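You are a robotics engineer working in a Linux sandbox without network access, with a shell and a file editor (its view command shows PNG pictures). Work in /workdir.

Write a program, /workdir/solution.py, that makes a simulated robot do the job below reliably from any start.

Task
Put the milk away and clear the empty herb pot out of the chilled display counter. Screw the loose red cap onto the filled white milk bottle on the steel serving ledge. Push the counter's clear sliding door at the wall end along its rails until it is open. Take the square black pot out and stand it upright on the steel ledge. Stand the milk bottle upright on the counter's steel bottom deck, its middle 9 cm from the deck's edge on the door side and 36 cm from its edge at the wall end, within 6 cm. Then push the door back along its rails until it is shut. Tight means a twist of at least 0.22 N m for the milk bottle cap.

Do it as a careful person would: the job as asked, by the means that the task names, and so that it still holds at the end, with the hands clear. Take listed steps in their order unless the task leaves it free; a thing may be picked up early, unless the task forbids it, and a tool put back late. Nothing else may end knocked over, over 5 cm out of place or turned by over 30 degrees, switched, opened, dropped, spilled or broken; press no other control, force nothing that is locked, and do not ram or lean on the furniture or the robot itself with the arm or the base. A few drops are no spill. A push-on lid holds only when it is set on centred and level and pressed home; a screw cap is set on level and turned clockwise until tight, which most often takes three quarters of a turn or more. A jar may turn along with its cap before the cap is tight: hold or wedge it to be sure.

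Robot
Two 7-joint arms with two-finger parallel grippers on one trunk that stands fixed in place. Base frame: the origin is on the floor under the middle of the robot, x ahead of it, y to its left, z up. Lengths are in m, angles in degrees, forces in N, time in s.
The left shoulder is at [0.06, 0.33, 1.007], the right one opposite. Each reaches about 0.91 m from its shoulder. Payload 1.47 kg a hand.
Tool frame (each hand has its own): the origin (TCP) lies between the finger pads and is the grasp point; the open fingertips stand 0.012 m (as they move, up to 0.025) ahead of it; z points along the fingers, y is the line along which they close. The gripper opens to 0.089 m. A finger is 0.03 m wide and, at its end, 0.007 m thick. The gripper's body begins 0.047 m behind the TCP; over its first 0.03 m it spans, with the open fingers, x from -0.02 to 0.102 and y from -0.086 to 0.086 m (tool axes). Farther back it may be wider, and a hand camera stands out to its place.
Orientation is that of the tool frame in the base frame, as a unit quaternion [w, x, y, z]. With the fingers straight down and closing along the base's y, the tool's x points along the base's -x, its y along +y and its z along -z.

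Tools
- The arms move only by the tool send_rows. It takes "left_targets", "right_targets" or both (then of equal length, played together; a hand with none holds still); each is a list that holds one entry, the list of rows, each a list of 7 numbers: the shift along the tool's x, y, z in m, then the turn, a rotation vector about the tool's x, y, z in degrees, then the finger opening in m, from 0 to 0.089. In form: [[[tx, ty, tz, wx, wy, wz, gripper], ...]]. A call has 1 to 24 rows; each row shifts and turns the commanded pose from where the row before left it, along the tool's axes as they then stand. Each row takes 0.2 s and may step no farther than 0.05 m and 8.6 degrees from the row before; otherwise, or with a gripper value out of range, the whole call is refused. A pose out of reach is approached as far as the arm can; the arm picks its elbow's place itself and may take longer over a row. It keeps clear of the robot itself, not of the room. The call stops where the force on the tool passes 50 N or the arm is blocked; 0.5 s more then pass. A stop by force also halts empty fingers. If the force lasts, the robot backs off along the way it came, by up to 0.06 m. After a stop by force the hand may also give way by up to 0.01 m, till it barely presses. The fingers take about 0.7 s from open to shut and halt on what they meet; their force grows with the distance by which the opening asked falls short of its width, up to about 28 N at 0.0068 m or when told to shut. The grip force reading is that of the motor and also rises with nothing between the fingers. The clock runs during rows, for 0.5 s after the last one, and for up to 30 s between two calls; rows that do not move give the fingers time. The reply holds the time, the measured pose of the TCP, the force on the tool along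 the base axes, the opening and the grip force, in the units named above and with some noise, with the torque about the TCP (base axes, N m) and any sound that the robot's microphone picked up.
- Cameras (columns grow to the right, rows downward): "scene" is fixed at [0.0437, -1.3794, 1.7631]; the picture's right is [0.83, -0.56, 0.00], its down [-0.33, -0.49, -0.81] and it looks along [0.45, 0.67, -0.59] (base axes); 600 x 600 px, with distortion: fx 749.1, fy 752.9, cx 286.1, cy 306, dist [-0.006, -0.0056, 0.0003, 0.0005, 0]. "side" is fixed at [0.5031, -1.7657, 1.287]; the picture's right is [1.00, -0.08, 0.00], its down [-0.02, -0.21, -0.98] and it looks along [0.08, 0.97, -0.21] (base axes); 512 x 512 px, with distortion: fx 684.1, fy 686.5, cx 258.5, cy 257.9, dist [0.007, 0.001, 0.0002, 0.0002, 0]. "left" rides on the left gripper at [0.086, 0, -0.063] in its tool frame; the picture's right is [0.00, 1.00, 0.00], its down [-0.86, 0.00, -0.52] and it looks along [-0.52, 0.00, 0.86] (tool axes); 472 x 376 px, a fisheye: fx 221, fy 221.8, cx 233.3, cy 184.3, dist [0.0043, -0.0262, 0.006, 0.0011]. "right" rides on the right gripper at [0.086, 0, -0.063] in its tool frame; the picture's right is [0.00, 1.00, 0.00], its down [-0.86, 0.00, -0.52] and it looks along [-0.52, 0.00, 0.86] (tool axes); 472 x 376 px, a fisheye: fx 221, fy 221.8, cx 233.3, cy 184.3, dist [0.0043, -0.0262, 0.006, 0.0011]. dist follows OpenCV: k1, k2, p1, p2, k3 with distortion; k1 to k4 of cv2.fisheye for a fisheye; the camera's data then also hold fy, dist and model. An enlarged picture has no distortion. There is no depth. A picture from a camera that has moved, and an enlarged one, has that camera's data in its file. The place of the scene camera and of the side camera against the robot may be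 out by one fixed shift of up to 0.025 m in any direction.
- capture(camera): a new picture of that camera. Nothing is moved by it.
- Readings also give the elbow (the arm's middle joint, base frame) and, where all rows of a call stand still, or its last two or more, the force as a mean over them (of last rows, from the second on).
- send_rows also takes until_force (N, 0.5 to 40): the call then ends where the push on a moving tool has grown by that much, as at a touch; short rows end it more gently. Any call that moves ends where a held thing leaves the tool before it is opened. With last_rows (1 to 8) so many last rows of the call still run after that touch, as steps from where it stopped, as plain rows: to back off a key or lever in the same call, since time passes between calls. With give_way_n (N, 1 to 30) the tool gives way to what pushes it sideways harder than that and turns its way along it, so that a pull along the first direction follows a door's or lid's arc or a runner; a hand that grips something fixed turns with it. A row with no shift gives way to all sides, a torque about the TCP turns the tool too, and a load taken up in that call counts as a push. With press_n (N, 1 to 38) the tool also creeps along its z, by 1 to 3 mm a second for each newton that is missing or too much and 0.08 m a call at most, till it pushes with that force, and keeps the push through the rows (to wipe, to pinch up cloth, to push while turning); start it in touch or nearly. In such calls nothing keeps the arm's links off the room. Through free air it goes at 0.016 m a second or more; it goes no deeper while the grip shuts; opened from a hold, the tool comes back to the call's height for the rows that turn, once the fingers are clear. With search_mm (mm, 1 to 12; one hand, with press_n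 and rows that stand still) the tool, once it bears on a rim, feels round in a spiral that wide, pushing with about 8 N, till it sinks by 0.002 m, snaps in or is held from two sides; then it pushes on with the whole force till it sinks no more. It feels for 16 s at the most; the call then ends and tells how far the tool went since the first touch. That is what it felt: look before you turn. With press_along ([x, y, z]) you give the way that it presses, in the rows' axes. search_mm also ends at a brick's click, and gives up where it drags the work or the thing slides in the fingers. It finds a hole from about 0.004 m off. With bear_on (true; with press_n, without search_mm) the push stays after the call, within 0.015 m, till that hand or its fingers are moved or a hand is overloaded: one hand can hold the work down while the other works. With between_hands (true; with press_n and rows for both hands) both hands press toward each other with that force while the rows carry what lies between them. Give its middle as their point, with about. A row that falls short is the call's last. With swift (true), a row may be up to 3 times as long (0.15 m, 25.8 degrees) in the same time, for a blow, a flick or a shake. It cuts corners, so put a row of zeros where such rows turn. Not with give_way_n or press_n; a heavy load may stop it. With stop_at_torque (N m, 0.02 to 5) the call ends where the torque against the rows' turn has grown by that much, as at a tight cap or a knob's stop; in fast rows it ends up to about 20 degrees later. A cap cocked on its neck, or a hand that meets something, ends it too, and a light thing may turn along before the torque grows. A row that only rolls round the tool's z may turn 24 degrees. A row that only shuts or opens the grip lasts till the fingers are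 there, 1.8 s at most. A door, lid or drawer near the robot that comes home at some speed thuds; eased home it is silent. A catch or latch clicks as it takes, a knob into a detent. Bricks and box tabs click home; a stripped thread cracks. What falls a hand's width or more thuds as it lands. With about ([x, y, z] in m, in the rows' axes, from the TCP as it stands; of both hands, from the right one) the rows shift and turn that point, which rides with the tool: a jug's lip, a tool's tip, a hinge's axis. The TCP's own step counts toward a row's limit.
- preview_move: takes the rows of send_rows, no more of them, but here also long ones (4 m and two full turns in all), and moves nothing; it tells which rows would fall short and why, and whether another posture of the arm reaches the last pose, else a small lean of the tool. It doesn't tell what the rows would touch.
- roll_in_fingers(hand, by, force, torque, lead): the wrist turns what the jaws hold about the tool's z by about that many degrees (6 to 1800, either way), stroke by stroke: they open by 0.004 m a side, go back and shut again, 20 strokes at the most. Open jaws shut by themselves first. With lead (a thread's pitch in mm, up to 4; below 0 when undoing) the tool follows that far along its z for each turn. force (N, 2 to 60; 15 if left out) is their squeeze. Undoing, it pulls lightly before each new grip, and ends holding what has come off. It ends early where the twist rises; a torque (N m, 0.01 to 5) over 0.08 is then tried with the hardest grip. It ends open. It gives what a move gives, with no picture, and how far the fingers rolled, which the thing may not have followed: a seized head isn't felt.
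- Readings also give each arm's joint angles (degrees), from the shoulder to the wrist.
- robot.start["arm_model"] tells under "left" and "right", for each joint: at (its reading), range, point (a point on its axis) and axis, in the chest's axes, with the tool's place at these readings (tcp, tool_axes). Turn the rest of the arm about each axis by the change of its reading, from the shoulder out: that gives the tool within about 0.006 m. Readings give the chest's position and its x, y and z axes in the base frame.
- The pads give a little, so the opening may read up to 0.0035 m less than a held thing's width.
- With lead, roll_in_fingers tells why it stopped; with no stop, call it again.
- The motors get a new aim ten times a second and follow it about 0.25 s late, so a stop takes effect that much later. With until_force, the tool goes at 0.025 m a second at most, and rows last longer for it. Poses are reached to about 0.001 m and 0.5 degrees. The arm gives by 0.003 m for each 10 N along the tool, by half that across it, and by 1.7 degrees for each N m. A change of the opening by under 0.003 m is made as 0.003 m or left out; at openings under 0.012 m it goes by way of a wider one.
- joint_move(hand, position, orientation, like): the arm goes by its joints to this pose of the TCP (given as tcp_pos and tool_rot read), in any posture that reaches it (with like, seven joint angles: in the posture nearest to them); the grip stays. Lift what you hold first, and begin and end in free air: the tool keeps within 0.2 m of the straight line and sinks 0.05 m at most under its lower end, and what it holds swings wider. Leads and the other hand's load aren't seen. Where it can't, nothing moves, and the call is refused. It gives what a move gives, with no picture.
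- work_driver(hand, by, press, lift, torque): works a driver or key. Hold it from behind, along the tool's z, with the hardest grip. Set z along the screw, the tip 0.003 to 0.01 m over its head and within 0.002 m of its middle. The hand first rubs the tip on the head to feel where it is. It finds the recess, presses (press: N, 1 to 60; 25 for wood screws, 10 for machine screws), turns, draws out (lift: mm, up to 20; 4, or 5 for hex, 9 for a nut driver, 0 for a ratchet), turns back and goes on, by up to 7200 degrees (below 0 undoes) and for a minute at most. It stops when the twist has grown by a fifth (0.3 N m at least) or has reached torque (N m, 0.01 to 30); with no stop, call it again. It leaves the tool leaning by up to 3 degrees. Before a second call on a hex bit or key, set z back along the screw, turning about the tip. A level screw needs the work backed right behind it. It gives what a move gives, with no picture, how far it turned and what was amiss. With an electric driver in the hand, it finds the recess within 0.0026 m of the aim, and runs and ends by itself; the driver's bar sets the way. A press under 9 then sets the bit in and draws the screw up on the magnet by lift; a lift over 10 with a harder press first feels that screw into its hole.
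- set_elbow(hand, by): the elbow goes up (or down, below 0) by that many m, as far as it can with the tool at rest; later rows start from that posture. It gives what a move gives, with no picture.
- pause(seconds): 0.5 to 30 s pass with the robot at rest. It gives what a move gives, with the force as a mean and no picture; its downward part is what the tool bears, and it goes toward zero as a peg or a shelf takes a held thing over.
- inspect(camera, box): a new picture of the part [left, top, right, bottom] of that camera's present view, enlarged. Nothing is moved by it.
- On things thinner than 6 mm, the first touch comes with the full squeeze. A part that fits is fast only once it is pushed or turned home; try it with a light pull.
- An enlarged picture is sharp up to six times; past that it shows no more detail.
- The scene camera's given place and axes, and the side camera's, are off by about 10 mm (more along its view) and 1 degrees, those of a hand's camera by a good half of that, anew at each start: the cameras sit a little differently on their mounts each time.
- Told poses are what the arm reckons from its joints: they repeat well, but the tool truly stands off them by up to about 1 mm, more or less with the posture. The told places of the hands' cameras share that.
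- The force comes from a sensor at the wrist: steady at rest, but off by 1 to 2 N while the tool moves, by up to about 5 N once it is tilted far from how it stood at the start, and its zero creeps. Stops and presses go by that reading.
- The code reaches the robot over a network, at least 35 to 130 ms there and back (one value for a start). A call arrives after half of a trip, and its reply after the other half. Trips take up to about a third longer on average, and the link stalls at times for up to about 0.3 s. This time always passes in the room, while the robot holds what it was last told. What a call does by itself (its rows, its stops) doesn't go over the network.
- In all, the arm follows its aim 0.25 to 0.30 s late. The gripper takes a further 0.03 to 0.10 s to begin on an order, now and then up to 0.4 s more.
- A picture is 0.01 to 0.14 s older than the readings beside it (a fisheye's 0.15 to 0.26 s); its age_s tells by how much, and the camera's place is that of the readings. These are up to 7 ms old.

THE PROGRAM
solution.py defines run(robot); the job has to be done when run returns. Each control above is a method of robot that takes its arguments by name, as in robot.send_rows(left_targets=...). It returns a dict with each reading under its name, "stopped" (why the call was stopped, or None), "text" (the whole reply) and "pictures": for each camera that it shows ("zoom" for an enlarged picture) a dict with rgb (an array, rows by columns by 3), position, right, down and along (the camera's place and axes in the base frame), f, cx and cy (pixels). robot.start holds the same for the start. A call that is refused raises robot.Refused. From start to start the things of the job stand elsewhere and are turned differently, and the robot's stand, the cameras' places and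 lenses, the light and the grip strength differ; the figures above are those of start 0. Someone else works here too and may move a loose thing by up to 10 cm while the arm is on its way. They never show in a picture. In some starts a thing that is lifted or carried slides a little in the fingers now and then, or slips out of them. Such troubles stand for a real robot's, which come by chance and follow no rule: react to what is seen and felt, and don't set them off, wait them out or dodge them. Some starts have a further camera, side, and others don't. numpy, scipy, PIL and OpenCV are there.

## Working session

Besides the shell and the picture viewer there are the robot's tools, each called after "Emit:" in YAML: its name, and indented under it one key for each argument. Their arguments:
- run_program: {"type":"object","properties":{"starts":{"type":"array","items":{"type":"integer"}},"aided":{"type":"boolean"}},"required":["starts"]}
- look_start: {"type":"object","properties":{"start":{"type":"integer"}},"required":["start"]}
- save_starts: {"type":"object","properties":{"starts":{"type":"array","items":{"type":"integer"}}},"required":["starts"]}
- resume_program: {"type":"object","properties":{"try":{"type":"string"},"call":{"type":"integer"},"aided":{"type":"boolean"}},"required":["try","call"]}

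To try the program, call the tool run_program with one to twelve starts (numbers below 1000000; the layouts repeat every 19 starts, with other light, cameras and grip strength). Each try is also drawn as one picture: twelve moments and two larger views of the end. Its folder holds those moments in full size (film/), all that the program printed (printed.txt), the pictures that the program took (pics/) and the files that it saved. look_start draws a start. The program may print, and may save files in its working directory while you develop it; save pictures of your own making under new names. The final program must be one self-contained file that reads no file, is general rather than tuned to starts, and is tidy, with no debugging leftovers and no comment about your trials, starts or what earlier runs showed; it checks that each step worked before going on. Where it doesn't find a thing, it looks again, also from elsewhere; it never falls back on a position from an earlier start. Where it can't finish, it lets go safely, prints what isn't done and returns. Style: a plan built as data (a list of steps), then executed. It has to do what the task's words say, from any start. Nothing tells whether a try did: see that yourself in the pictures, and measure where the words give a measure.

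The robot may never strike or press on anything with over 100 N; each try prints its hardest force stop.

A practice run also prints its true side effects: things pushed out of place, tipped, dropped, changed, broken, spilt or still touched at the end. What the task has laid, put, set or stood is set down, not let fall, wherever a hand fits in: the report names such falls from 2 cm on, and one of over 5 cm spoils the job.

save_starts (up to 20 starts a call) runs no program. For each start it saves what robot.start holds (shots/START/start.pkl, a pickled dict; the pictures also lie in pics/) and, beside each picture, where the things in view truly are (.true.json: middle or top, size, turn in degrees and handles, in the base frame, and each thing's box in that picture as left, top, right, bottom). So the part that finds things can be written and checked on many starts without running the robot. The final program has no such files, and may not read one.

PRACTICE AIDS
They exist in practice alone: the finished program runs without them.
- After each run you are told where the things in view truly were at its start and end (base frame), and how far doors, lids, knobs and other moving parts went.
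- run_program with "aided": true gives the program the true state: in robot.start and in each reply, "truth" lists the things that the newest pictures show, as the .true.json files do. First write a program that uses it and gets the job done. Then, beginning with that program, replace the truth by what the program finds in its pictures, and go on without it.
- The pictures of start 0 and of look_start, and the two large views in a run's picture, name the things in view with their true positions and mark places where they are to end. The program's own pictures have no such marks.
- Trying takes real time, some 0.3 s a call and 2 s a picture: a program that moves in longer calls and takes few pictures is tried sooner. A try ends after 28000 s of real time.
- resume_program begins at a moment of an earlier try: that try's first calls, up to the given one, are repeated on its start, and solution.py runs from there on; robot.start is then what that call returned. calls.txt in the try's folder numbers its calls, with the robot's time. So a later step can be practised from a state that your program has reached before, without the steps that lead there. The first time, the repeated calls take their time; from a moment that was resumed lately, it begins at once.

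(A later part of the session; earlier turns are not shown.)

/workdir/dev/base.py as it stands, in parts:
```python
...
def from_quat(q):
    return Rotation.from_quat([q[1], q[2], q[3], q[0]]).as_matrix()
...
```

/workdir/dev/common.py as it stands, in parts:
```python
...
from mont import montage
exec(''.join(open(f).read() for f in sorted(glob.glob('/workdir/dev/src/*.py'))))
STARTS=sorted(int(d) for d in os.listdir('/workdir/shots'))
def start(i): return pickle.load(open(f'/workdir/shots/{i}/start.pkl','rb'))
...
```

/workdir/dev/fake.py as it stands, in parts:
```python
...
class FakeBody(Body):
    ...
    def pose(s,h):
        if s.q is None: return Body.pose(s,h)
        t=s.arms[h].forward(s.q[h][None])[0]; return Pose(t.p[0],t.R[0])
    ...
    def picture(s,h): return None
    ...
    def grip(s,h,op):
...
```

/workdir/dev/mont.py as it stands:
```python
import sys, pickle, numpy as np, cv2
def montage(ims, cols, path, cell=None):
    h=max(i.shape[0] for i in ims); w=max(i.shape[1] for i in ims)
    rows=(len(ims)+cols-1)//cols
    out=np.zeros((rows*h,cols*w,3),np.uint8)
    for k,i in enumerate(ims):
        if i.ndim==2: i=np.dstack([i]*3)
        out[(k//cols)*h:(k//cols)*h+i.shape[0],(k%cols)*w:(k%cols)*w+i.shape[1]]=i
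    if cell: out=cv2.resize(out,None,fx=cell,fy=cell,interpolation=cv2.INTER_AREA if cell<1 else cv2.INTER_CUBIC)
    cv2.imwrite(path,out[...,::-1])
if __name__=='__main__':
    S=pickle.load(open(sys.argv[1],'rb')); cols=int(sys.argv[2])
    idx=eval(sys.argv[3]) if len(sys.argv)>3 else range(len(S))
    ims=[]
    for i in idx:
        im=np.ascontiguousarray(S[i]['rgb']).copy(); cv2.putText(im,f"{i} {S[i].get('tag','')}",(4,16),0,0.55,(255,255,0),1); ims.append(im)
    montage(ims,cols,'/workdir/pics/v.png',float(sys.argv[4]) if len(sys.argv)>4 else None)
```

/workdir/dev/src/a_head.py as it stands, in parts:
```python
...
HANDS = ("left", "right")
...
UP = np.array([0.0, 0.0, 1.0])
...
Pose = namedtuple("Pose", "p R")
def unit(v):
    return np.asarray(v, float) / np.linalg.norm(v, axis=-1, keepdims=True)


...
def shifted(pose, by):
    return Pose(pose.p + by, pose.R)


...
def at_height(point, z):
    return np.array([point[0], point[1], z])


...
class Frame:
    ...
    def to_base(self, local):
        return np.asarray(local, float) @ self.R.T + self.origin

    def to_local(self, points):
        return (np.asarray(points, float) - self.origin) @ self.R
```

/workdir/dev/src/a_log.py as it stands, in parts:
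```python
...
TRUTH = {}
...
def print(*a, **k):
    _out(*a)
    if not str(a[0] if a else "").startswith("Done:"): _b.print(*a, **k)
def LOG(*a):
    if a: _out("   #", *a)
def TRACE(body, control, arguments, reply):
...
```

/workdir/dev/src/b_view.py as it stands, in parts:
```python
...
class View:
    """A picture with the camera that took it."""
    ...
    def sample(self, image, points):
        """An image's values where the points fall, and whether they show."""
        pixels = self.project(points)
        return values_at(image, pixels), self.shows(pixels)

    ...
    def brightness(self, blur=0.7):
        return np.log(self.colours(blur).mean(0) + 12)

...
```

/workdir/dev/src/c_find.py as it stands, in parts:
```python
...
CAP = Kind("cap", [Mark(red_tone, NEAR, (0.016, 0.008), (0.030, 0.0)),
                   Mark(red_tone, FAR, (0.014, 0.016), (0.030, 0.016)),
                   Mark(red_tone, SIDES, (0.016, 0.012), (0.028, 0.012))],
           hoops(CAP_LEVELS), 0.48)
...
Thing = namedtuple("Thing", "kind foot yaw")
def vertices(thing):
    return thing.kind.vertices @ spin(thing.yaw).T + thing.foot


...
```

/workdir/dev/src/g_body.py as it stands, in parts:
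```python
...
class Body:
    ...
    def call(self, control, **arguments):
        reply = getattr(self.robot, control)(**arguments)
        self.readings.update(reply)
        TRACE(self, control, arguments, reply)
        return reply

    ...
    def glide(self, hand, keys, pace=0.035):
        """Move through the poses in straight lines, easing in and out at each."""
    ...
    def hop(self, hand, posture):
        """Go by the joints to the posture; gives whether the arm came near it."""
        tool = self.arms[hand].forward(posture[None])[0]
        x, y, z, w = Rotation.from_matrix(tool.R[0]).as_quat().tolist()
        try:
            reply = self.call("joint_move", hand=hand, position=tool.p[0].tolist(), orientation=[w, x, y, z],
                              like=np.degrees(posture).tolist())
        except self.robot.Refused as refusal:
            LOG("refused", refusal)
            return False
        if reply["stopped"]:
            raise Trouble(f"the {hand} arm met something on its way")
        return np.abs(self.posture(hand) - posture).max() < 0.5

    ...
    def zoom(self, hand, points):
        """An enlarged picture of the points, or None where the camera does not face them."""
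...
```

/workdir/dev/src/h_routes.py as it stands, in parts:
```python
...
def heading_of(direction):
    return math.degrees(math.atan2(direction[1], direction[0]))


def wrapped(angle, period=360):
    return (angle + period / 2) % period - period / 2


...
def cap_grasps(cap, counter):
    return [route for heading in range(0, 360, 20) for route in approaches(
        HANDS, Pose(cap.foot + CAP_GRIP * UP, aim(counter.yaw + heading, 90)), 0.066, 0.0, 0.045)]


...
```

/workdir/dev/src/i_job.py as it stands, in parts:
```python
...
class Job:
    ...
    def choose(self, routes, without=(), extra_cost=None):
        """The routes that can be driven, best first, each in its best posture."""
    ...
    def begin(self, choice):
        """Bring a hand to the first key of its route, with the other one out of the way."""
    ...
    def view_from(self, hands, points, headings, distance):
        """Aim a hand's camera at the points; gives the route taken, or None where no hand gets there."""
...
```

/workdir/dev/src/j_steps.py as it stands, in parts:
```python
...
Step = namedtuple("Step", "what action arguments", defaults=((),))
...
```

View /workdir/pics/v.png

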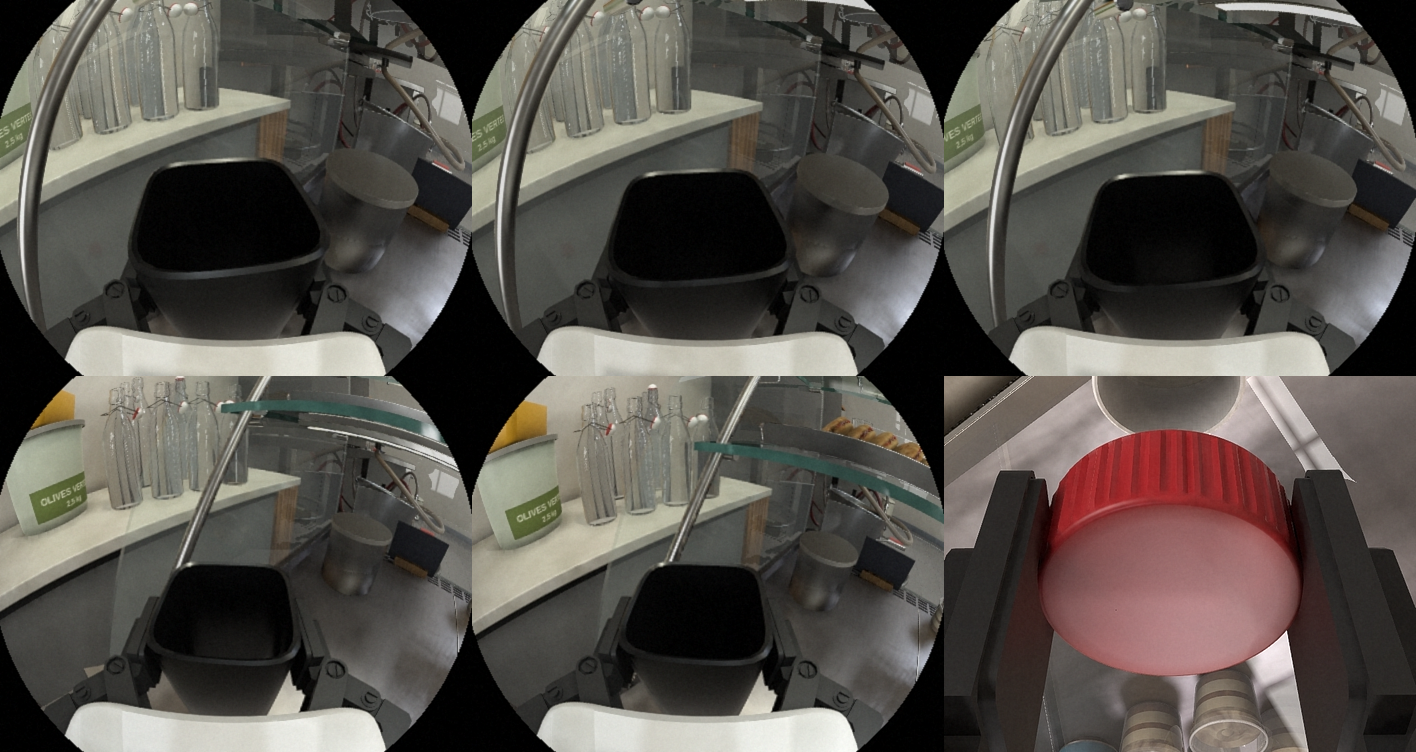

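```bash
cd /workdir/dev; cat >> common.py <<'E'
def helds(pattern):
    out=[]
    for f in sorted(glob.glob(f'/workdir/runs/{pattern}/held.pkl')):
        with open(f,'rb') as h:
            while True:
                try: s=pickle.load(h)
                except EOFError: break
                v=View.__new__(View); v.__dict__.update(s['view']); v.rgb=cv2.imdecode(v.rgb,1); v.told=Pose(*v.told)
                s['view']=v; s['run']=f.split('/')[-2]; s['tool']=Pose(*s['tool']); s['way']=[Pose(*k) for k in s['way']]
                out.append(s)
    return out
E
cat > t20.py <<'E'
from common import *
H=helds(sys.argv[1])
for run,g in itertools.groupby([h for h in H if h['name']==sys.argv[2] and h['true']],lambda h:h['run']):
    g=list(g); t=g[0]['tool']
    print(run[4:],'dip %.0f'%math.degrees(math.asin(-t.R[2,2])),'askew',[round(wrapped(h['true'].get('yaw',0)-heading_of(h['tool'].R[:,1]),90)) for h in g],'w',[round(h['width']*1000,1) for h in g[:2]+g[-1:]],'off',[tuple(int(x) for x in np.round((h['true']['centre']-h['tool'].p)@h['tool'].R*1000)[::2]) for h in g[:3]+g[-1:]],'Fz',[round(float(h['force'][2]),1) for h in g[:3]])
E
python t20.py '010*' pot; python t20.py '010*' bottle | cut -c1-10,60-; grep -c . ../runs/010_start16/calls.txt; grep -n "2[56][0-9]\.[0-9] s" ../runs/010_start16/calls.txt | cut -c1-100 | head -20
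```

```text
start10 dip 4 askew [1, 2, 1, 0, 1, 1, 0, 1] w [67.3, 67.3, 67.3] off [(-44, 7), (-44, 8), (-44, 7), (-45, 9)] Fz [-0.6, -2.3, -1.8]
start13 dip 2 askew [0, 0, -1, -1, -1, 0, -1, 0] w [66.3, 66.3, 66.3] off [(-33, 0), (-33, 0), (-33, 0), (-33, 0)] Fz [-1.5, -3.1, -3.3]
start16 dip 2 askew [8, 6, 6, -5, -4, 0, 0, 0] w [69.9, 69.9, 67.6] off [(-33, 3), (-40, 4), (-41, 4), (-20, 70)] Fz [-0.1, 0.0, 2.5]
start2 dip 4 askew [-6, -6, -6, -6, -6, -5, -6, -6] w [69.7, 69.7, 69.7] off [(-45, 6), (-45, 6), (-44, 6), (-44, 6)] Fz [-0.7, -1.8, -1.9]
start3 dip 12 askew [1, 1, 1, 1, 1, 1, 0, 1] w [67.3, 67.3, 67.3] off [(-42, 14), (-43, 13), (-42, 14), (-43, 14)] Fz [2.0, -2.1, -1.9]
start4 dip 22 askew [1, 1, 1, 1, 1, 0, 1, 1] w [67.7, 67.7, 67.7] off [(-49, 22), (-49, 22), (-49, 22), (-50, 22)] Fz [-0.3, -2.0, -1.8]
start5 dip 3 askew [36, 36, 36, 36, 36, 37, 36, 36] w [80.8, 80.8, 80.8] off [(-38, 3), (-39, 4), (-39, 3), (-38, 4)] Fz [-0.6, -1.8, -1.4]
start7 dip 35 askew [3, 3, 3, 2, 3, 3, 3, 3] w [68.3, 68.0, 68.0] off [(-47, 32), (-47, 32), (-47, 32), (-47, 32)] Fz [-0.2, -1.6, -1.6]
start8 dip 2 askew [-6, -6, -6, -6, -6, -6, -6, -6] w [70.1, 70.1, 70.1] off [(-34, -1), (-33, -1), (-34, -1), (-33, 0)] Fz [0.8, -0.7, -0.9]
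start9 dip 3 askew [0, 0, 0, 0, 0, 0, 0, 0] w [66.8, 66.8, 66.8] off [(-39, 4), (-38, 3), (-39, 5), (-39, 4)] Fz [0.6, -0.6, -0.8]
start1 dip -7)] Fz [-0.2]
start10 di7] w [76.4, 77.1, 77.1] off [(31, -3), (-5, 4), (-5, 4), (-5, 3)] Fz [0.2, 0.3, -7.1]
start13 di21, 21, 21, 21] w [76.3, 76.3, 76.3] off [(-4, 3), (-4, 4), (-4, 3), (-4, 11)] Fz [0.2, -6.3, -6.4]
start16 di off [(29, -6), (-4, 5), (-3, 5), (-3, 6)] Fz [0.1, 0.0, -7.2]
start2 dip w [76.8, 74.8, 74.8] off [(29, -5), (-5, 3), (-4, 4), (-6, 4)] Fz [-0.1, 2.0, -7.5]
start3 dip.6, 77.5, 77.5] off [(29, -6), (-4, 13), (-3, 12), (-3, 12)] Fz [0.2, 1.9, -5.5]
start4 dip27, -28, -28] w [76.8, 75.5, 77.5] off [(30, -5), (-3, 11), (-3, 12), (-4, 11)] Fz [0.2, -0.3, -6.9]
start5 dip.9, 75.2, 75.2] off [(28, -5), (-5, 4), (-5, 3), (-5, 4)] Fz [2.5, 1.0, -5.9]
start7 dip w [76.7, 75.6, 75.6] off [(29, -4), (-5, 3), (-5, 4), (-5, 3)] Fz [2.4, 0.3, -6.7]
start8 dip w [76.2, 76.2, 76.2] off [(30, -5), (-4, 11), (-4, 11), (-4, 12)] Fz [0.5, 2.2, -4.9]
start9 dip -9] w [76.0, 75.6, 76.3] off [(30, -6), (-3, 12), (-3, 12), (-5, 5)] Fz [1.0, 1.9, -5.0]
249
158:158 251.0 s send_rows
159:159 252.0 s send_rows
160:160 252.1 s inspect
161:161 257.1 s send_rows
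162:162 257.2 s inspect
163:163 261.0 s send_rows
164:164 262.4 s send_rows
165:165 262.5 s capture
166:166 264.0 s send_rows
167:167 264.1 s capture
168:168 265.3 s send_rows
169:169 265.4 s capture
170:170 268.0 s send_rows
171:171 268.1 s capture
172:172 269.5 s send_rows
173:173 269.6 s capture
```

```bash
cd /workdir; cat > solution.py <<'E'
import numpy as np
from scipy.spatial.transform import Rotation
def run(robot):
    def show(r): print(r["time"], r["left_tcp_pos"], "F", r["left_ft_force"], "w", r["left_width"], "ff", r["left_finger_force"], r.get("stopped"))
    show(robot.start)
    w,x,y,z=robot.start["left_tool_rot"]; R=Rotation.from_quat([x,y,z,w]).as_matrix()
    for k in range(6):
        show(robot.send_rows(left_targets=[[[*(np.array([0,0,0.0035])@R),0,0,0,0.0]]*2]))
        r=robot.capture(camera="left"); print([t["centre"] for t in r["truth"] if "herb" in t["name"]])
E
```

```text
(no output)
```

Emit:
resume_program:
  try: "010_start16"
  call: 164
  aided: true

```text
start 16: the program ran to its end; ended at 269 s after 12 calls; force stops 0; side effects: black pot is still touched; picture: runs/011_start16/film.png
truly, at the start (base frame, m): milk bottle middle [0.556, -0.04, 0.825], turned -110.0 degrees; wall end sliding door middle [0.774, 0.001, 0.964], slid to 0.0 (shut 0.0, open 0.54); square herb pot middle [0.843, 0.247, 0.755], turned 141.0 degrees; steel serving ledge top [0.555, -0.312, 0.71], turned 0.0 degrees; display counter deck top [0.93, -0.312, 0.68], turned 0.0 degrees
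truly, at the end (base frame, m): milk bottle middle [0.558, -0.181, 0.825], turned -110.0 degrees; wall end sliding door middle [0.774, -0.538, 0.964], slid to 0.5395 (shut 0.0, open 0.54); square herb pot middle [0.843, 0.248, 0.789], turned 136.0 degrees; steel serving ledge top [0.555, -0.312, 0.71], turned 0.0 degrees; display counter deck top [0.93, -0.312, 0.68], turned 0.0 degrees; sauce pot lid middle [1.02, 0.21, 0.784], turned 0.0 degrees; steel sauce pot middle [1.02, 0.21, 0.732], turned 0.0 degrees; steel sandwich tray middle [1.025, 0.122, 0.947], turned 3.0 degrees; small flatbread sandwich middle [0.953, 0.023, 0.954]; small water bottle middle [0.893, 0.565, 0.9], turned 50.0 degrees; small water bottle middle [0.977, 0.545, 0.902], turned 30.0 degrees; swing stopper middle [0.916, 0.546, 0.967], turned to 115.4 degrees (shut 0.0, open 125.0); swing stopper middle [0.991, 0.52, 0.967], turned to 120.4 degrees (shut 0.0, open 125.0); small water bottle middle [0.808, 0.588, 0.899], turned 80.0 degrees; swing stopper middle [0.837, 0.583, 0.963], turned to 116.4 degrees (shut 0.0, open 125.0); swing stopper middle [1.038, 0.521, 0.972], turned to 116.4 degrees (shut 0.0, open 125.0)
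truly, parts that move: wall end sliding door slides from 0 (shut) to 540 (open) mm: 0 at the start, 0 to 539.5 on the way, 539.5 at the end; aisle end sliding door slides from 0 (shut) to 540 (open) mm: 0 at the start, 0 to 0 on the way, 0 at the end; swing stopper turns from 0 (shut) to 125 (open) degrees: 116.4 at the start, 116.4 to 116.4 on the way, 116.4 at the end; swing stopper turns from 0 (shut) to 125 (open) degrees: 115.4 at the start, 115.4 to 115.4 on the way, 115.4 at the end; swing stopper turns from 0 (shut) to 125 (open) degrees: 120.4 at the start, 120.4 to 120.4 on the way, 120.4 at the end; swing stopper turns from 0 (shut) to 125 (open) degrees: 115.4 at the start, 115.4 to 115.4 on the way, 115.4 at the end; swing stopper turns from 0 (shut) to 125 (open) degrees: 116.4 at the start, 116.4 to 116.4 on the way, 116.4 at the end
262.4 [0.8418, 0.2451, 0.7882] F [-0.1, -0.3, -0.1] w 0.0699 ff 28.1 None
263.5 [0.8418, 0.246, 0.7951] F [0.1, 0.0, 0.0] w 0.0699 ff 0.0 None
[[0.843, 0.247, 0.755]]
264.6 [0.8418, 0.2456, 0.8013] F [0.0, -0.3, -1.5] w 0.0676 ff 27.7 None
[[0.842, 0.247, 0.761]]
265.7 [0.8419, 0.2453, 0.8089] F [-0.1, -0.1, -1.6] w 0.0676 ff 27.3 None
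[[0.843, 0.247, 0.769]]
266.8 [0.8417, 0.2455, 0.8155] F [0.0, -0.3, -1.3] w 0.0676 ff 28.4 None
[[0.842, 0.247, 0.775]]
267.9 [0.8416, 0.2455, 0.8226] F [-0.1, 0.0, -1.5] w 0.0676 ff 27.6 None
[[0.842, 0.247, 0.782]]
268.9 [0.8419, 0.246, 0.8293] F [-0.1, 0.0, -1.5] w 0.0676 ff 27.2 None
[[0.843, 0.248, 0.789]]
```

```bash
cd /workdir; awk '/pick pot/{p=1} p' runs/009_start8/log.txt | grep -v "joint n0" | cut -c1-130 | sed -n '7,18p'; for s in 7 16; do echo $s; awk '/pick cap/{p=1} p' runs/009_start$s/log.txt | grep -v "joint n0" | cut -c1-200 | sed 's/q\[.*\]//' | sed -n '6,12p'; done
```

```text
     249.1 l send_ n15 until_f=4.5 p[0.8688 0.02 0.7887] F[0.4 0.6 0.7] T[0.09 0.04 -0.1] w0.0890 q[28 84 -26 45 160 44 -138] 
     250.7 l send_ n3  p[0.8688 0.0202 0.7889] F[0.1 0.6 0.7] T[0.06 0.04 -0.06] w0.0710 q[28 84 -26 45 160 44 -138] 
   # carry pot to [ 0.065 -0.11   0.71 ] clearance 0.018 cost 2.21 [45, -21, -65, 162, 113, 59, -163]
     252.3 l send_ n2  p[0.8693 0.0198 0.7963] F[0.6 0.3 -1.0] T[0.07 0.01 -0.09] w0.0710 q[28 83 -26 46 159 44 -138] 
   # TRUE square herb pot [0.87, 0.02, 0.762] -> [0.828, 0.034, 0.762] t 253.9
     253.9 l send_ n5  p[0.8275 0.0341 0.7963] F[0.3 0.3 -0.6] T[0.1 0.04 -0.06] w0.0710 q[34 71 -27 70 162 56 -144] 
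   # TRUE square herb pot [0.828, 0.034, 0.762] -> [0.726, 0.062, 0.758] t 256.5
     256.5 l send_ n10  p[0.7122 0.0728 0.8179] F[0.7 0.2 -0.4] T[0.14 0.08 -0.07] w0.0678 q[40 50 -27 109 161 71 -152] 
   # TRUE square herb pot [0.726, 0.062, 0.758] -> [0.727, 0.063, 0.793] t 258.7
     258.7 l send_ n4  p[0.7133 0.0737 0.853] F[0.3 0.3 -0.9] T[0.08 0.03 -0.06] w0.0678 q[42 45 -30 111 159 69 -151] 
   # TRUE square herb pot [0.727, 0.063, 0.793] -> [0.618, 0.033, 0.81] t 261.7
     261.7 l send_ n12  p[0.5722 0.0715 0.8538] F[0.9 0.6 1.9] T[0.0 -0.07 -0.04] w0.0678 q[49 29 -28 140 164 78 -163] 
7
     64.4 r send_ n14 until_f=4.5 p[0.5984 -0.3015 0.7813] F[0.0 0.1 0.1] T[0.0 0.0 0.0] w0.0659 
   # sight right cap 0.78 [ 0.0617 -0.5728  0.71  ] 0 err [ 0.1 -1.3]
     67.1 r send_ n10 until_f=4.5 p[0.5999 -0.3016 0.7357] F[0.2 0.1 -0.2] T[-0.01 0.03 0.0] w0.0659 
     68.7 r send_ n3  p[0.5997 -0.3009 0.7353] F[0.1 -0.1 -0.2] T[0.02 0.02 -0.01] w0.0416 
   # TRUE milk bottle cap [0.6, -0.3, 0.72] -> [0.589, -0.293, 0.718] t 70.6
     70.6 r send_ n16  p[0.5992 -0.3008 0.8275] F[0.0 -0.2 -0.3] T[0.04 0.01 0.0] w0.0000  | row 7 (right hand): the held thing left the tool
     72.4 r send_ n3  p[0.5996 -0.3008 0.8278] F[-0.3 -0.2 -0.1] T[0.04 -0.04 0.0] w0.0888 
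16
     62.8 r send_ n14 until_f=4.5 p[0.5501 -0.2507 0.7809] F[0.0 0.1 -0.2] T[-0.02 0.01 0.01] w0.0659  
   # sight right cap 0.8 [ 0.0614 -0.5723  0.71  ] 0 err [ 0.5 -2.1]
     65.6 r send_ n10 until_f=4.5 p[0.5505 -0.2522 0.7366] F[0.0 0.1 -0.1] T[-0.02 0.01 0.01] w0.0659  
     67.2 r send_ n3  p[0.5504 -0.2523 0.7365] F[0.0 0.1 -0.2] T[-0.02 0.01 0.01] w0.0416  
   # TRUE milk bottle cap [0.549, -0.251, 0.718] -> [0.61, -0.203, 0.737] t 70.7
     70.7 r send_ n16  p[0.5506 -0.2529 1.004] F[0.3 0.2 -0.2] T[-0.04 0.05 0.0] w0.0000  heard: thud | row 15 (right hand): the held thing left the tool
     72.5 r send_ n3  p[0.5507 -0.253 1.0042] F[0.0 0.0 -0.2] T[-0.02 0.01 0.01] w0.0888  
```

```bash
cd /workdir; cat > solution.py <<'E'
import numpy as np
from scipy.spatial.transform import Rotation
def run(robot):
    def show(r): print(r["time"], r["left_tcp_pos"], "F", r["left_ft_force"], "T", r["left_ft_torque"], "w", r["left_width"], "ff", r["left_finger_force"], r.get("stopped"))
    def true():
        r=robot.capture(camera="left"); print("    ",[(t["centre"],t["yaw"]) for t in r["truth"] if "herb" in t["name"]])
    show(robot.start)
    w,x,y,z=robot.start["left_tool_rot"]; R=Rotation.from_quat([x,y,z,w]).as_matrix()
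    for k in range(2):
        show(robot.pause(seconds=1)); true()
    for k in range(2):
        show(robot.send_rows(left_targets=[[[0,0,0,0,0,0,0.0]]*2])); true()
    for k in range(4):
        show(robot.send_rows(left_targets=[[[*(np.array([0,0,0.002])@R),0,0,0,0.0]]])); true()
    show(robot.send_rows(left_targets=[[[*(np.array([0,0,-0.004])@R),0,0,0,0.0]]*2]))
    show(robot.send_rows(left_targets=[[[0,0,0,0,0,0,0.089]]*2]))
E
```

```text
(no output)
```

Emit:
resume_program:
  try: "010_start16"
  call: 164
  aided: true

```text
start 16: the program ran to its end; ended at 274 s after 18 calls; force stops 0; side effects: none; picture: runs/012_start16/film.png
truly, at the start (base frame, m): milk bottle middle [0.556, -0.04, 0.825], turned -110.0 degrees; wall end sliding door middle [0.774, 0.001, 0.964], slid to 0.0 (shut 0.0, open 0.54); square herb pot middle [0.843, 0.247, 0.755], turned 141.0 degrees; steel serving ledge top [0.555, -0.312, 0.71], turned 0.0 degrees; display counter deck top [0.93, -0.312, 0.68], turned 0.0 degrees
truly, at the end (base frame, m): milk bottle middle [0.558, -0.181, 0.825], turned -110.0 degrees; wall end sliding door middle [0.774, -0.538, 0.964], slid to 0.5395 (shut 0.0, open 0.54); square herb pot middle [0.843, 0.247, 0.755], turned 141.0 degrees; steel serving ledge top [0.555, -0.312, 0.71], turned 0.0 degrees; display counter deck top [0.93, -0.312, 0.68], turned 0.0 degrees; sauce pot lid middle [1.02, 0.21, 0.784], turned 0.0 degrees; steel sauce pot middle [1.02, 0.21, 0.732], turned 0.0 degrees; steel sandwich tray middle [1.025, 0.122, 0.947], turned 3.0 degrees; small flatbread sandwich middle [0.953, 0.023, 0.954]; small water bottle middle [0.893, 0.565, 0.9], turned 50.0 degrees; small water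 bottle middle [0.977, 0.545, 0.902], turned 30.0 degrees; small water bottle middle [0.808, 0.588, 0.899], turned 80.0 degrees; swing stopper middle [0.916, 0.546, 0.967], turned to 115.4 degrees (shut 0.0, open 125.0); swing stopper middle [0.991, 0.52, 0.967], turned to 120.4 degrees (shut 0.0, open 125.0); tiramisu sign middle [1.169, 0.086, 0.733], turned 87.0 degrees; small water bottle middle [1.064, 0.535, 0.903], turned -62.0 degrees
truly, parts that move: wall end sliding door slides from 0 (shut) to 540 (open) mm: 0 at the start, 0 to 539.5 on the way, 539.5 at the end; swing stopper turns from 0 (shut) to 125 (open) degrees: 115.4 at the start, 115.4 to 115.4 on the way, 115.4 at the end; swing stopper turns from 0 (shut) to 125 (open) degrees: 120.4 at the start, 120.4 to 120.4 on the way, 120.4 at the end
262.4 [0.8418, 0.2451, 0.7882] F [-0.1, -0.3, -0.1] T [0.02, -0.02, 0.01] w 0.0699 ff 28.1 None
264.0 [0.8418, 0.2452, 0.7882] F [-0.2, -0.4, -0.2] T [0.02, -0.02, 0.02] w 0.0699 ff 27.6 None
     [([0.843, 0.247, 0.755], 141.0)]
265.6 [0.8418, 0.2452, 0.7882] F [-0.1, -0.3, -0.2] T [0.02, -0.02, 0.02] w 0.0699 ff 28.3 None
     [([0.843, 0.247, 0.755], 141.0)]
266.7 [0.8418, 0.2452, 0.7882] F [-0.2, -0.3, -0.1] T [0.01, -0.01, 0.0] w 0.0699 ff 27.5 None
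     [([0.843, 0.247, 0.755], 141.0)]
267.8 [0.8418, 0.2452, 0.7882] F [-0.1, -0.3, 0.0] T [0.01, -0.01, 0.0] w 0.0699 ff 27.8 None
     [([0.843, 0.247, 0.755], 141.0)]
268.9 [0.8416, 0.2453, 0.7885] F [-0.2, -0.1, -1.3] T [-0.01, -0.02, 0.0] w 0.0699 ff 28.4 None
     [([0.843, 0.247, 0.756], 141.0)]
269.8 [0.8416, 0.2454, 0.7913] F [0.0, -0.1, -1.3] T [-0.02, -0.01, 0.01] w 0.0699 ff 27.8 None
     [([0.843, 0.248, 0.758], 141.0)]
270.7 [0.8418, 0.2456, 0.7933] F [0.0, 0.0, -1.5] T [0.0, -0.03, 0.0] w 0.0699 ff 27.9 None
     [([0.843, 0.248, 0.76], 141.0)]
271.6 [0.8415, 0.2458, 0.7951] F [0.0, 0.0, -1.7] T [0.02, -0.05, 0.01] w 0.0699 ff 27.6 None
     [([0.843, 0.248, 0.763], 141.0)]
272.6 [0.8418, 0.2453, 0.788] F [0.1, -0.1, -0.9] T [0.01, -0.01, 0.04] w 0.0699 ff 27.4 None
273.9 [0.8418, 0.2453, 0.788] F [0.0, 0.0, 0.0] T [-0.02, -0.02, 0.01] w 0.0888 ff 0.1 None
```

```bash
cd /workdir; grep -v "sight\|spot" runs/010_start6/log.txt | cut -c1-170 | sed 's/F\[.*w0/w0/' | head -24; grep -l refused runs/*/log.txt; for s in 1 2 3 4 5 6 7 8 9 10 13 16; do awk '/HELD|send_.*press_n/{h=NR} /# TRUE/{print FILENAME, $0}' runs/010_start$s/log.txt | head -1 | cut -c6-120; done; grep -h "off-like" runs/010*/log.txt | awk '{for(i=1;i<=NF;i++) if($i=="off-like") print int($(i+1)/3)*3}' | sort -n | uniq -c
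```

```text
   # counter [0.4955 0.2689 0.    ] 0.16 1.08
Done: find the counter
     6.6 l joint n0  p[0.4336 -0.1254 1.0187] w0.0888 q[55 3 -2 116 -22 33 -141] off-like 0 
     7.7 l send_ n2  p[0.4336 -0.1254 1.0188] w0.0888 q[55 3 -2 116 -22 33 -141] 
     10.1 l joint n0  p[0.5157 0.0047 1.0049] w0.0888 q[41 6 -10 109 17 53 -120] off-like 1 
     11.7 l joint n0  p[0.5694 0.0676 1.0827] w0.0888 q[26 8 -17 101 55 71 -100] off-like 4 
     12.8 l send_ n2  p[0.5698 0.0681 1.0828] w0.0888 q[26 8 -17 101 56 72 -100] 
     16.1 l joint n0  p[0.3554 -0.0544 0.8251] w0.0888 q[47 20 1 115 14 55 -37] off-like 1 
     18.0 l joint n0  p[0.2132 -0.1475 0.8277] w0.0888 q[60 24 14 108 -10 60 13] off-like 0 
   # refused it found no way there; nothing moved
     19.9 l joint n0  p[0.2907 -0.2091 0.8812] w0.0888 q[70 29 6 95 -32 63 58] off-like 0 
   # refused it found no way there; nothing moved
     21.3 l joint n0  p[0.3224 -0.2437 0.924] w0.0888 q[75 31 3 88 -44 65 81] off-like 0 
   # refused it found no way there; nothing moved
   # refused it found no way there; nothing moved
Stopped: the left arm does not get to its place.
Not done: find the cap and the bottle; screw the cap onto the milk bottle; push the door open; stand the herb pot on the ledge; stand the milk on the deck; push the door 
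runs/010_start6/log.txt
010_start1/log.txt    # TRUE milk bottle cap [0.599, -0.201, 0.718] -> [0.598, -0.202, 0.994] t 68.1
010_start2/log.txt    # TRUE milk bottle cap [0.55, -0.25, 0.718] -> [0.551, -0.25, 0.992] t 76.4
010_start3/log.txt    # TRUE milk bottle cap [0.549, -0.251, 0.718] -> [0.548, -0.251, 0.993] t 60.8
010_start4/log.txt    # TRUE milk bottle cap [0.549, -0.3, 0.718] -> [0.549, -0.302, 0.992] t 72.8
010_start5/log.txt    # TRUE milk bottle cap [0.549, -0.201, 0.718] -> [0.55, -0.201, 0.992] t 72.0
010_start7/log.txt    # TRUE milk bottle cap [0.599, -0.301, 0.718] -> [0.6, -0.302, 0.994] t 67.2
010_start8/log.txt    # TRUE milk bottle cap [0.549, -0.251, 0.718] -> [0.549, -0.251, 0.993] t 57.0
010_start9/log.txt    # TRUE milk bottle cap [0.547, -0.203, 0.718] -> [0.547, -0.204, 0.993] t 66.8
010_start10/log.txt    # TRUE milk bottle cap [0.551, -0.199, 0.718] -> [0.55, -0.2, 0.992] t 64.4
010_start13/log.txt    # TRUE milk bottle [0.538, 0.237, 0.83] -> [0.471, 0.318, 0.834] t 71.9
010_start16/log.txt    # TRUE milk bottle cap [0.55, -0.25, 0.718] -> [0.549, -0.252, 0.993] t 66.7
    491 0
    103 3
     11 6
      1 9
```

```bash
cd /workdir/dev; cat > t21.py <<'E'
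from common import *
H=helds('010*'); ims=[]
for name,runs,k in (('bottle',(2,4,8,13),-3),('pot',(5,7,4,10),-3)):
  for r in runs:
    g=[h for h in H if h['run']==f'010_start{r}' and h['name']==name]; h=g[k]; ims.append(h['view'].rgb)
cv2.imwrite('/workdir/pics/v.png',cv2.resize(np.vstack([np.hstack(ims[:4]),np.hstack(ims[4:])])[...,::-1],None,fx=.8,fy=.8,interpolation=cv2.INTER_AREA))
E
python t21.py
```

```text
(no output)
```

View /workdir/pics/v.png

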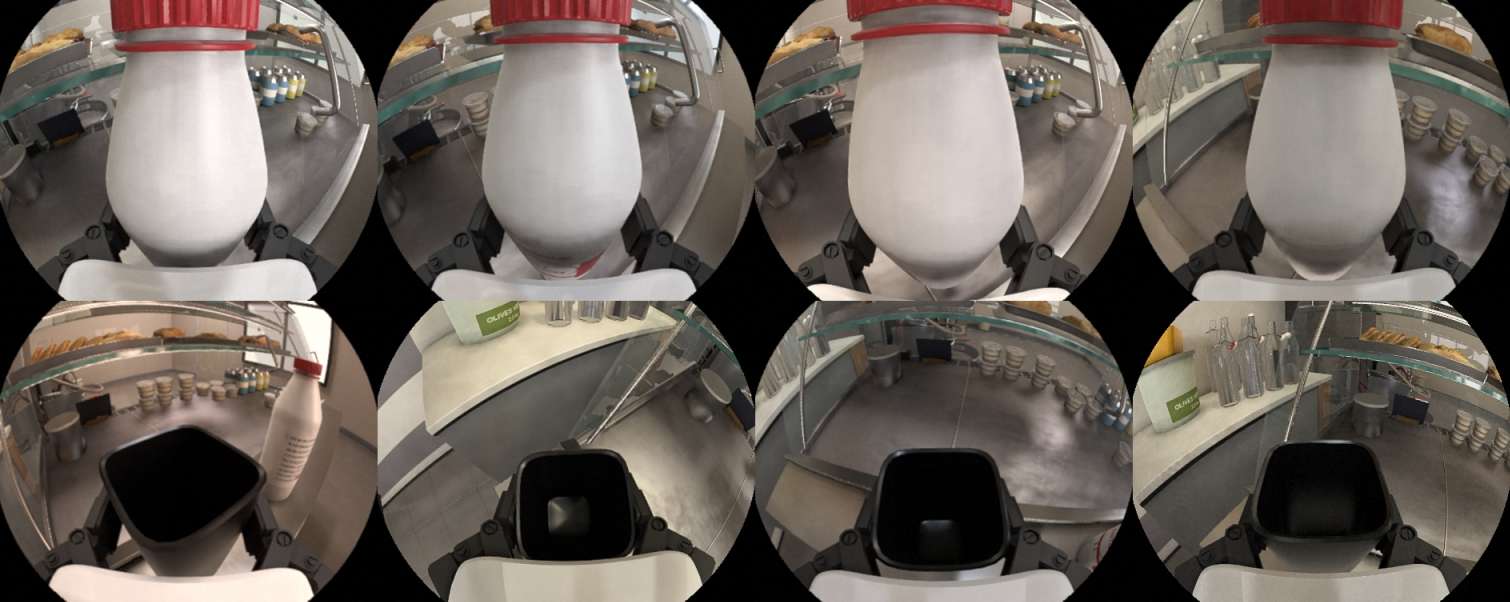

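```bash
cd /workdir; mkdir -p dev/exp; cat > dev/build.py <<'E'
import glob, sys, re
final = len(sys.argv) > 1 and sys.argv[1] == 'final'
files = [f for f in sorted(glob.glob('/workdir/dev/src/*.py')) if not (final and f.endswith('a_log.py'))]
if not final: files += [f'/workdir/dev/exp/{n}.py' for n in sys.argv[1:]]
text = '\n\n\n'.join(open(f).read().strip('\n') for f in files) + '\n'
if final:
    text = ''.join(l for l in text.splitlines(True) if not re.match(r'\s*(LOG|TRACE)\(', l))
    text = text.replace(' as refusal:', ':')
open('/workdir/solution.py', 'w').write(text)
print(len(text.splitlines()), 'lines')
E
cat > dev/exp/drop.py <<'E'
def drops(job):
    body, room = job.body, job.room
    g = np.random.default_rng(int(abs(body.mounts["left"][0]) * 1e7))
    for k in range(7):
        c = job.choose(cap_grasps(room.things["cap"], room.counter), ["cap", "ledge"])
        if not c: return
        hand = c[0].route.hand; job.begin(c[0]); body.glide(hand, c[0].route.keys[1:]); body.grip(hand, 0.0)
        here = body.pose(hand); h = g.uniform(0.05, 0.27)
        over = at_height(room.counter.to_base([0.06, -0.6, 0]), here.p[2] + h)
        body.glide(hand, [shifted(here, 0.03 * UP), Pose(over, here.R)]); body.grip(hand, 0.046); body.grip(hand, 0.089)
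        body.glide(hand, [Pose(at_height(over, 0.95), here.R)])
        TRUTH.pop("milk bottle cap", None); body.picture(hand); body.call("capture", camera="scene"); t = TRUTH.get("milk bottle cap")
        print("drop", round(h, 2), t and (np.round(room.counter.to_local(t["centre"]), 3), t["tilt"]))
        if t is None or t["centre"][2] < 0.7: return
        room.things["cap"] = cap = Thing(CAP, at_height(t["centre"], 0.71), 0.0)
        if t["tilt"] > 10:
            for d in (0.3, 0.18):
                r = job.view_from(HANDS, vertices(cap), [(room.counter.yaw + a, g.random()) for a in (-60, 0, 60)], d)
                if r: cv2.imwrite("odd_%d_%d.png" % (k, d * 100), body.zoom(r.hand, vertices(cap)).rgb[..., ::-1])
        if 10 < t["tilt"] < 170: return
PLAN = PLAN[:2] + [Step("drops", drops)]
E
python dev/build.py drop
```

```text
1640 lines
```

Emit:
run_program:
  starts: [1,2,5,10]
  aided: true

```text
start 1: the program ran to its end; ended at 225 s after 182 calls; force stops 0; side effects: milk/cap tipped; milk/cap was dropped, not set down; picture: runs/013_start1/film.png
truly, at the start (base frame, m): milk bottle middle [0.628, -0.067, 0.825], turned -71.0 degrees; wall end sliding door middle [0.824, 0.051, 0.964], slid to 0.0 (shut 0.0, open 0.54); square herb pot middle [0.871, 0.176, 0.755], turned 11.0 degrees; steel serving ledge top [0.605, -0.263, 0.71], turned 0.0 degrees; display counter deck top [0.98, -0.263, 0.68], turned 0.0 degrees
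truly, at the end (base frame, m): milk bottle middle [0.628, -0.067, 0.825], turned -71.0 degrees; wall end sliding door middle [0.824, 0.051, 0.964], slid to 0.0 (shut 0.0, open 0.54); square herb pot middle [0.871, 0.176, 0.755], turned 11.0 degrees; steel serving ledge top [0.605, -0.263, 0.71], turned 0.0 degrees; display counter deck top [0.98, -0.263, 0.68], turned 0.0 degrees; milk bottle cap middle [0.587, -0.218, 0.718], turned -111.0 degrees; dessert pot lid middle [0.88, -0.52, 0.733], turned -60.0 degrees; tiramisu pot middle [0.88, -0.52, 0.706], turned -60.0 degrees; aisle end sliding door middle [0.81, -0.576, 0.971], slid to 0.0 (shut 0.0, open 0.54)
truly, parts that move: wall end sliding door slides from 0 (shut) to 540 (open) mm: 0 at the start, 0 to 0 on the way, 0 at the end; aisle end sliding door slides from 0 (shut) to 540 (open) mm: 0 at the start, 0 to 0 on the way, 0 at the end
drop 0.23 (array([ 0.06 , -0.601,  0.718]), 0)
drop 0.24 (array([ 0.047, -0.606,  0.718]), 180)
drop 0.16 (array([ 0.059, -0.6  ,  0.718]), 180)
drop 0.27 (array([ 0.061, -0.599,  0.718]), 180)
drop 0.09 (array([ 0.074, -0.594,  0.718]), 180)
drop 0.11 (array([ 0.064, -0.599,  0.718]), 180)
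drop 0.14 (array([ 0.049, -0.592,  0.718]), 180)

start 2: the program ran to its end; ended at 119 s after 88 calls; force stops 0; side effects: milk/cap tipped; milk/cap on the floor; picture: runs/013_start2/film.png
truly, at the start (base frame, m): milk bottle middle [0.533, -0.072, 0.825], turned -45.0 degrees; wall end sliding door middle [0.774, 0.001, 0.964], slid to 0.0 (shut 0.0, open 0.54); square herb pot middle [0.761, -0.06, 0.755], turned -164.0 degrees; steel serving ledge top [0.555, -0.312, 0.71], turned 0.0 degrees; display counter deck top [0.93, -0.312, 0.68], turned 0.0 degrees; milk bottle cap middle [0.55, -0.25, 0.718], turned 0.0 degrees
truly, at the end (base frame, m): milk bottle middle [0.533, -0.072, 0.825], turned -45.0 degrees; wall end sliding door middle [0.774, 0.001, 0.964], slid to 0.0 (shut 0.0, open 0.54); square herb pot middle [0.761, -0.06, 0.755], turned -164.0 degrees; steel serving ledge top [0.555, -0.312, 0.71], turned 0.0 degrees; display counter deck top [0.93, -0.312, 0.68], turned 0.0 degrees; aisle end sliding door middle [0.76, -0.626, 0.971], slid to 0.0 (shut 0.0, open 0.54)
truly, parts that move: wall end sliding door slides from 0 (shut) to 540 (open) mm: 0 at the start, 0 to 0 on the way, 0 at the end; aisle end sliding door slides from 0 (shut) to 540 (open) mm: 0 at the start, 0 to 0 on the way, 0 at the end
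drop 0.07 (array([ 0.1  , -0.563,  0.718]), 0)
drop 0.13 (array([ 0.061, -0.6  ,  0.718]), 0)
drop 0.08 None

start 5: the program ran to its end; ended at 178 s after 142 calls; force stops 0; side effects: milk/cap was dropped, not set down; picture: runs/013_start5/film.png
truly, at the start (base frame, m): milk bottle middle [0.583, -0.031, 0.825], turned -6.0 degrees; wall end sliding door middle [0.774, 0.051, 0.964], slid to 0.0 (shut 0.0, open 0.54); square herb pot middle [0.841, 0.127, 0.755], turned 178.0 degrees; steel serving ledge top [0.555, -0.263, 0.71], turned 0.0 degrees; display counter deck top [0.93, -0.263, 0.68], turned 0.0 degrees
truly, at the end (base frame, m): milk bottle middle [0.583, -0.031, 0.825], turned -6.0 degrees; wall end sliding door middle [0.774, 0.051, 0.964], slid to 0.0 (shut 0.0, open 0.54); square herb pot middle [0.841, 0.127, 0.755], turned 178.0 degrees; steel serving ledge top [0.555, -0.263, 0.71], turned 0.0 degrees; display counter deck top [0.93, -0.263, 0.68], turned 0.0 degrees; milk bottle cap middle [0.549, -0.226, 0.718], turned 3.0 degrees; aisle end sliding door middle [0.76, -0.576, 0.971], slid to 0.0 (shut 0.0, open 0.54)
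truly, parts that move: wall end sliding door slides from 0 (shut) to 540 (open) mm: 0 at the start, 0 to 0 on the way, 0 at the end; aisle end sliding door slides from 0 (shut) to 540 (open) mm: 0 at the start, 0 to 0 on the way, 0 at the end
drop 0.2 (array([ 0.06 , -0.599,  0.718]), 0)
drop 0.24 (array([ 0.06 , -0.599,  0.718]), 0)
drop 0.08 (array([ 0.055, -0.597,  0.718]), 0)
drop 0.23 (array([ 0.059, -0.599,  0.718]), 0)
drop 0.24 (array([ 0.061, -0.598,  0.718]), 0)
drop 0.12 (array([ 0.059, -0.6  ,  0.718]), 0)
drop 0.05 (array([ 0.06 , -0.599,  0.718]), 0)

start 10: the program ran to its end; ended at 177 s after 153 calls; force stops 0; side effects: milk/cap tipped; milk/cap on the floor; milk/cap was dropped, not set down; picture: runs/013_start10/film.png
truly, at the start (base frame, m): milk bottle middle [0.535, -0.099, 0.825], turned 152.0 degrees; wall end sliding door middle [0.774, 0.051, 0.964], slid to 0.0 (shut 0.0, open 0.54); square herb pot middle [0.839, 0.171, 0.755], turned -69.0 degrees; steel serving ledge top [0.555, -0.263, 0.71], turned 0.0 degrees; display counter deck top [0.93, -0.263, 0.68], turned 0.0 degrees; milk bottle cap middle [0.55, -0.2, 0.718], turned 0.0 degrees
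truly, at the end (base frame, m): milk bottle middle [0.535, -0.099, 0.825], turned 153.0 degrees; wall end sliding door middle [0.774, 0.051, 0.964], slid to 0.0 (shut 0.0, open 0.54); square herb pot middle [0.839, 0.171, 0.755], turned -69.0 degrees; steel serving ledge top [0.555, -0.263, 0.71], turned 0.0 degrees; display counter deck top [0.93, -0.263, 0.68], turned 0.0 degrees; aisle end sliding door middle [0.76, -0.576, 0.971], slid to 0.0 (shut 0.0, open 0.54)
truly, parts that move: wall end sliding door slides from 0 (shut) to 540 (open) mm: 0 at the start, 0 to 0 on the way, 0 at the end; aisle end sliding door slides from 0 (shut) to 540 (open) mm: 0 at the start, 0 to 0 on the way, 0 at the end; counter power switch turns from -10 (shut) to 10 (open) degrees: 10 at the start, 10 to 10 on the way, 10 at the end; counter light switch turns from -10 (shut) to 10 (open) degrees: 10 at the start, 10 to 10 on the way, 10 at the end; counter thermostat dial turns from 0 (shut) to 180 (open) degrees: 60 at the start, 60 to 60 on the way, 60 at the end
drop 0.09 (array([ 0.067, -0.595,  0.718]), 0)
drop 0.18 (array([ 0.061, -0.601,  0.718]), 0)
drop 0.09 (array([ 0.063, -0.596,  0.718]), 0)
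drop 0.12 (array([ 0.065, -0.598,  0.718]), 0)
drop 0.23 (array([ 0.075, -0.626,  0.718]), 180)
drop 0.18 (array([ 0.06 , -0.6  ,  0.718]), 180)
drop 0.22 None
```

```bash
cd /workdir; python - <<'E'
import cv2,glob,numpy as np
f=sorted(glob.glob('runs/013_start1/odd*'))[:5]+sorted(glob.glob('runs/013_start10/odd*'))[:3]
f+=[p for p in sorted(glob.glob('runs/009_start16/pics/*_right.png'))[-8:-6]]
ims=[cv2.resize(cv2.imread(p),(260,260),interpolation=cv2.INTER_AREA) for p in f]
cv2.imwrite('pics/v.png',np.vstack([np.hstack(ims[:5]),np.hstack(ims[5:10])]))
E
```

```text
(no output)
```

View /workdir/pics/v.png

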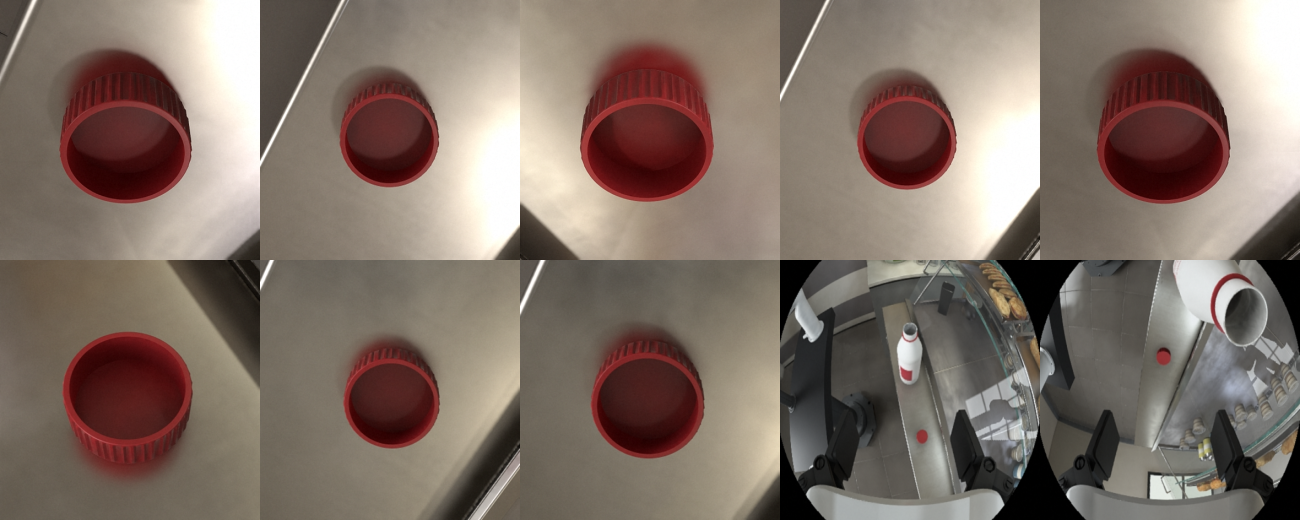

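```bash
cd /workdir/dev; cat > t22.py <<'E'
from common import *
H=[h for h in helds('010*') if h['name']=='bottle' and h['true'] and h['true']['centre'][2]>0.85]
zs=np.arange(.11,.2131,.006); R=[]
for h in H:
    v=h['view']; foot=np.array(h['true']['centre'])-[0,0,.115]; im=v.brightness(0.8)
    d=unit((foot-v.p)*[1,1,0]); D=np.linalg.norm((foot-v.p)[:2]); n=np.cross(UP,d); row=[]
    for z in zs:
        rs=np.arange(.014,.046,.0002); est=[]
        for s in (1,-1):
            # tangent points of a level circle
            pts=foot+z*UP+(-(rs**2/D))[:,None]*d+s*(rs*np.sqrt(1-(rs/D)**2))[:,None]*n
            val,ok=v.sample(im,pts); g=val[:-4]-val[4:]; k=np.argmax(g); est.append(rs[k+2] if g[k]>0.15 else np.nan)
        row.append(np.mean(est))
    R.append(row)
print(len(R)); print({round(z,3):round(float(r)*1000,1) for z,r in zip(zs.tolist(),np.nanmedian(R,0))})
E
python t22.py 2>&1 | grep -v Warn
```

```text
18
{0.11: 36.0, 0.116: 39.7, 0.122: 39.5, 0.128: 39.6, 0.134: 40.2, 0.14: 40.4, 0.146: 40.5, 0.152: 40.3, 0.158: 40.0, 0.164: 39.7, 0.17: 38.6, 0.176: 35.9, 0.182: 32.4, 0.188: 28.5, 0.194: 28.5, 0.2: 30.8, 0.206: 31.6, 0.212: 34.5}
```

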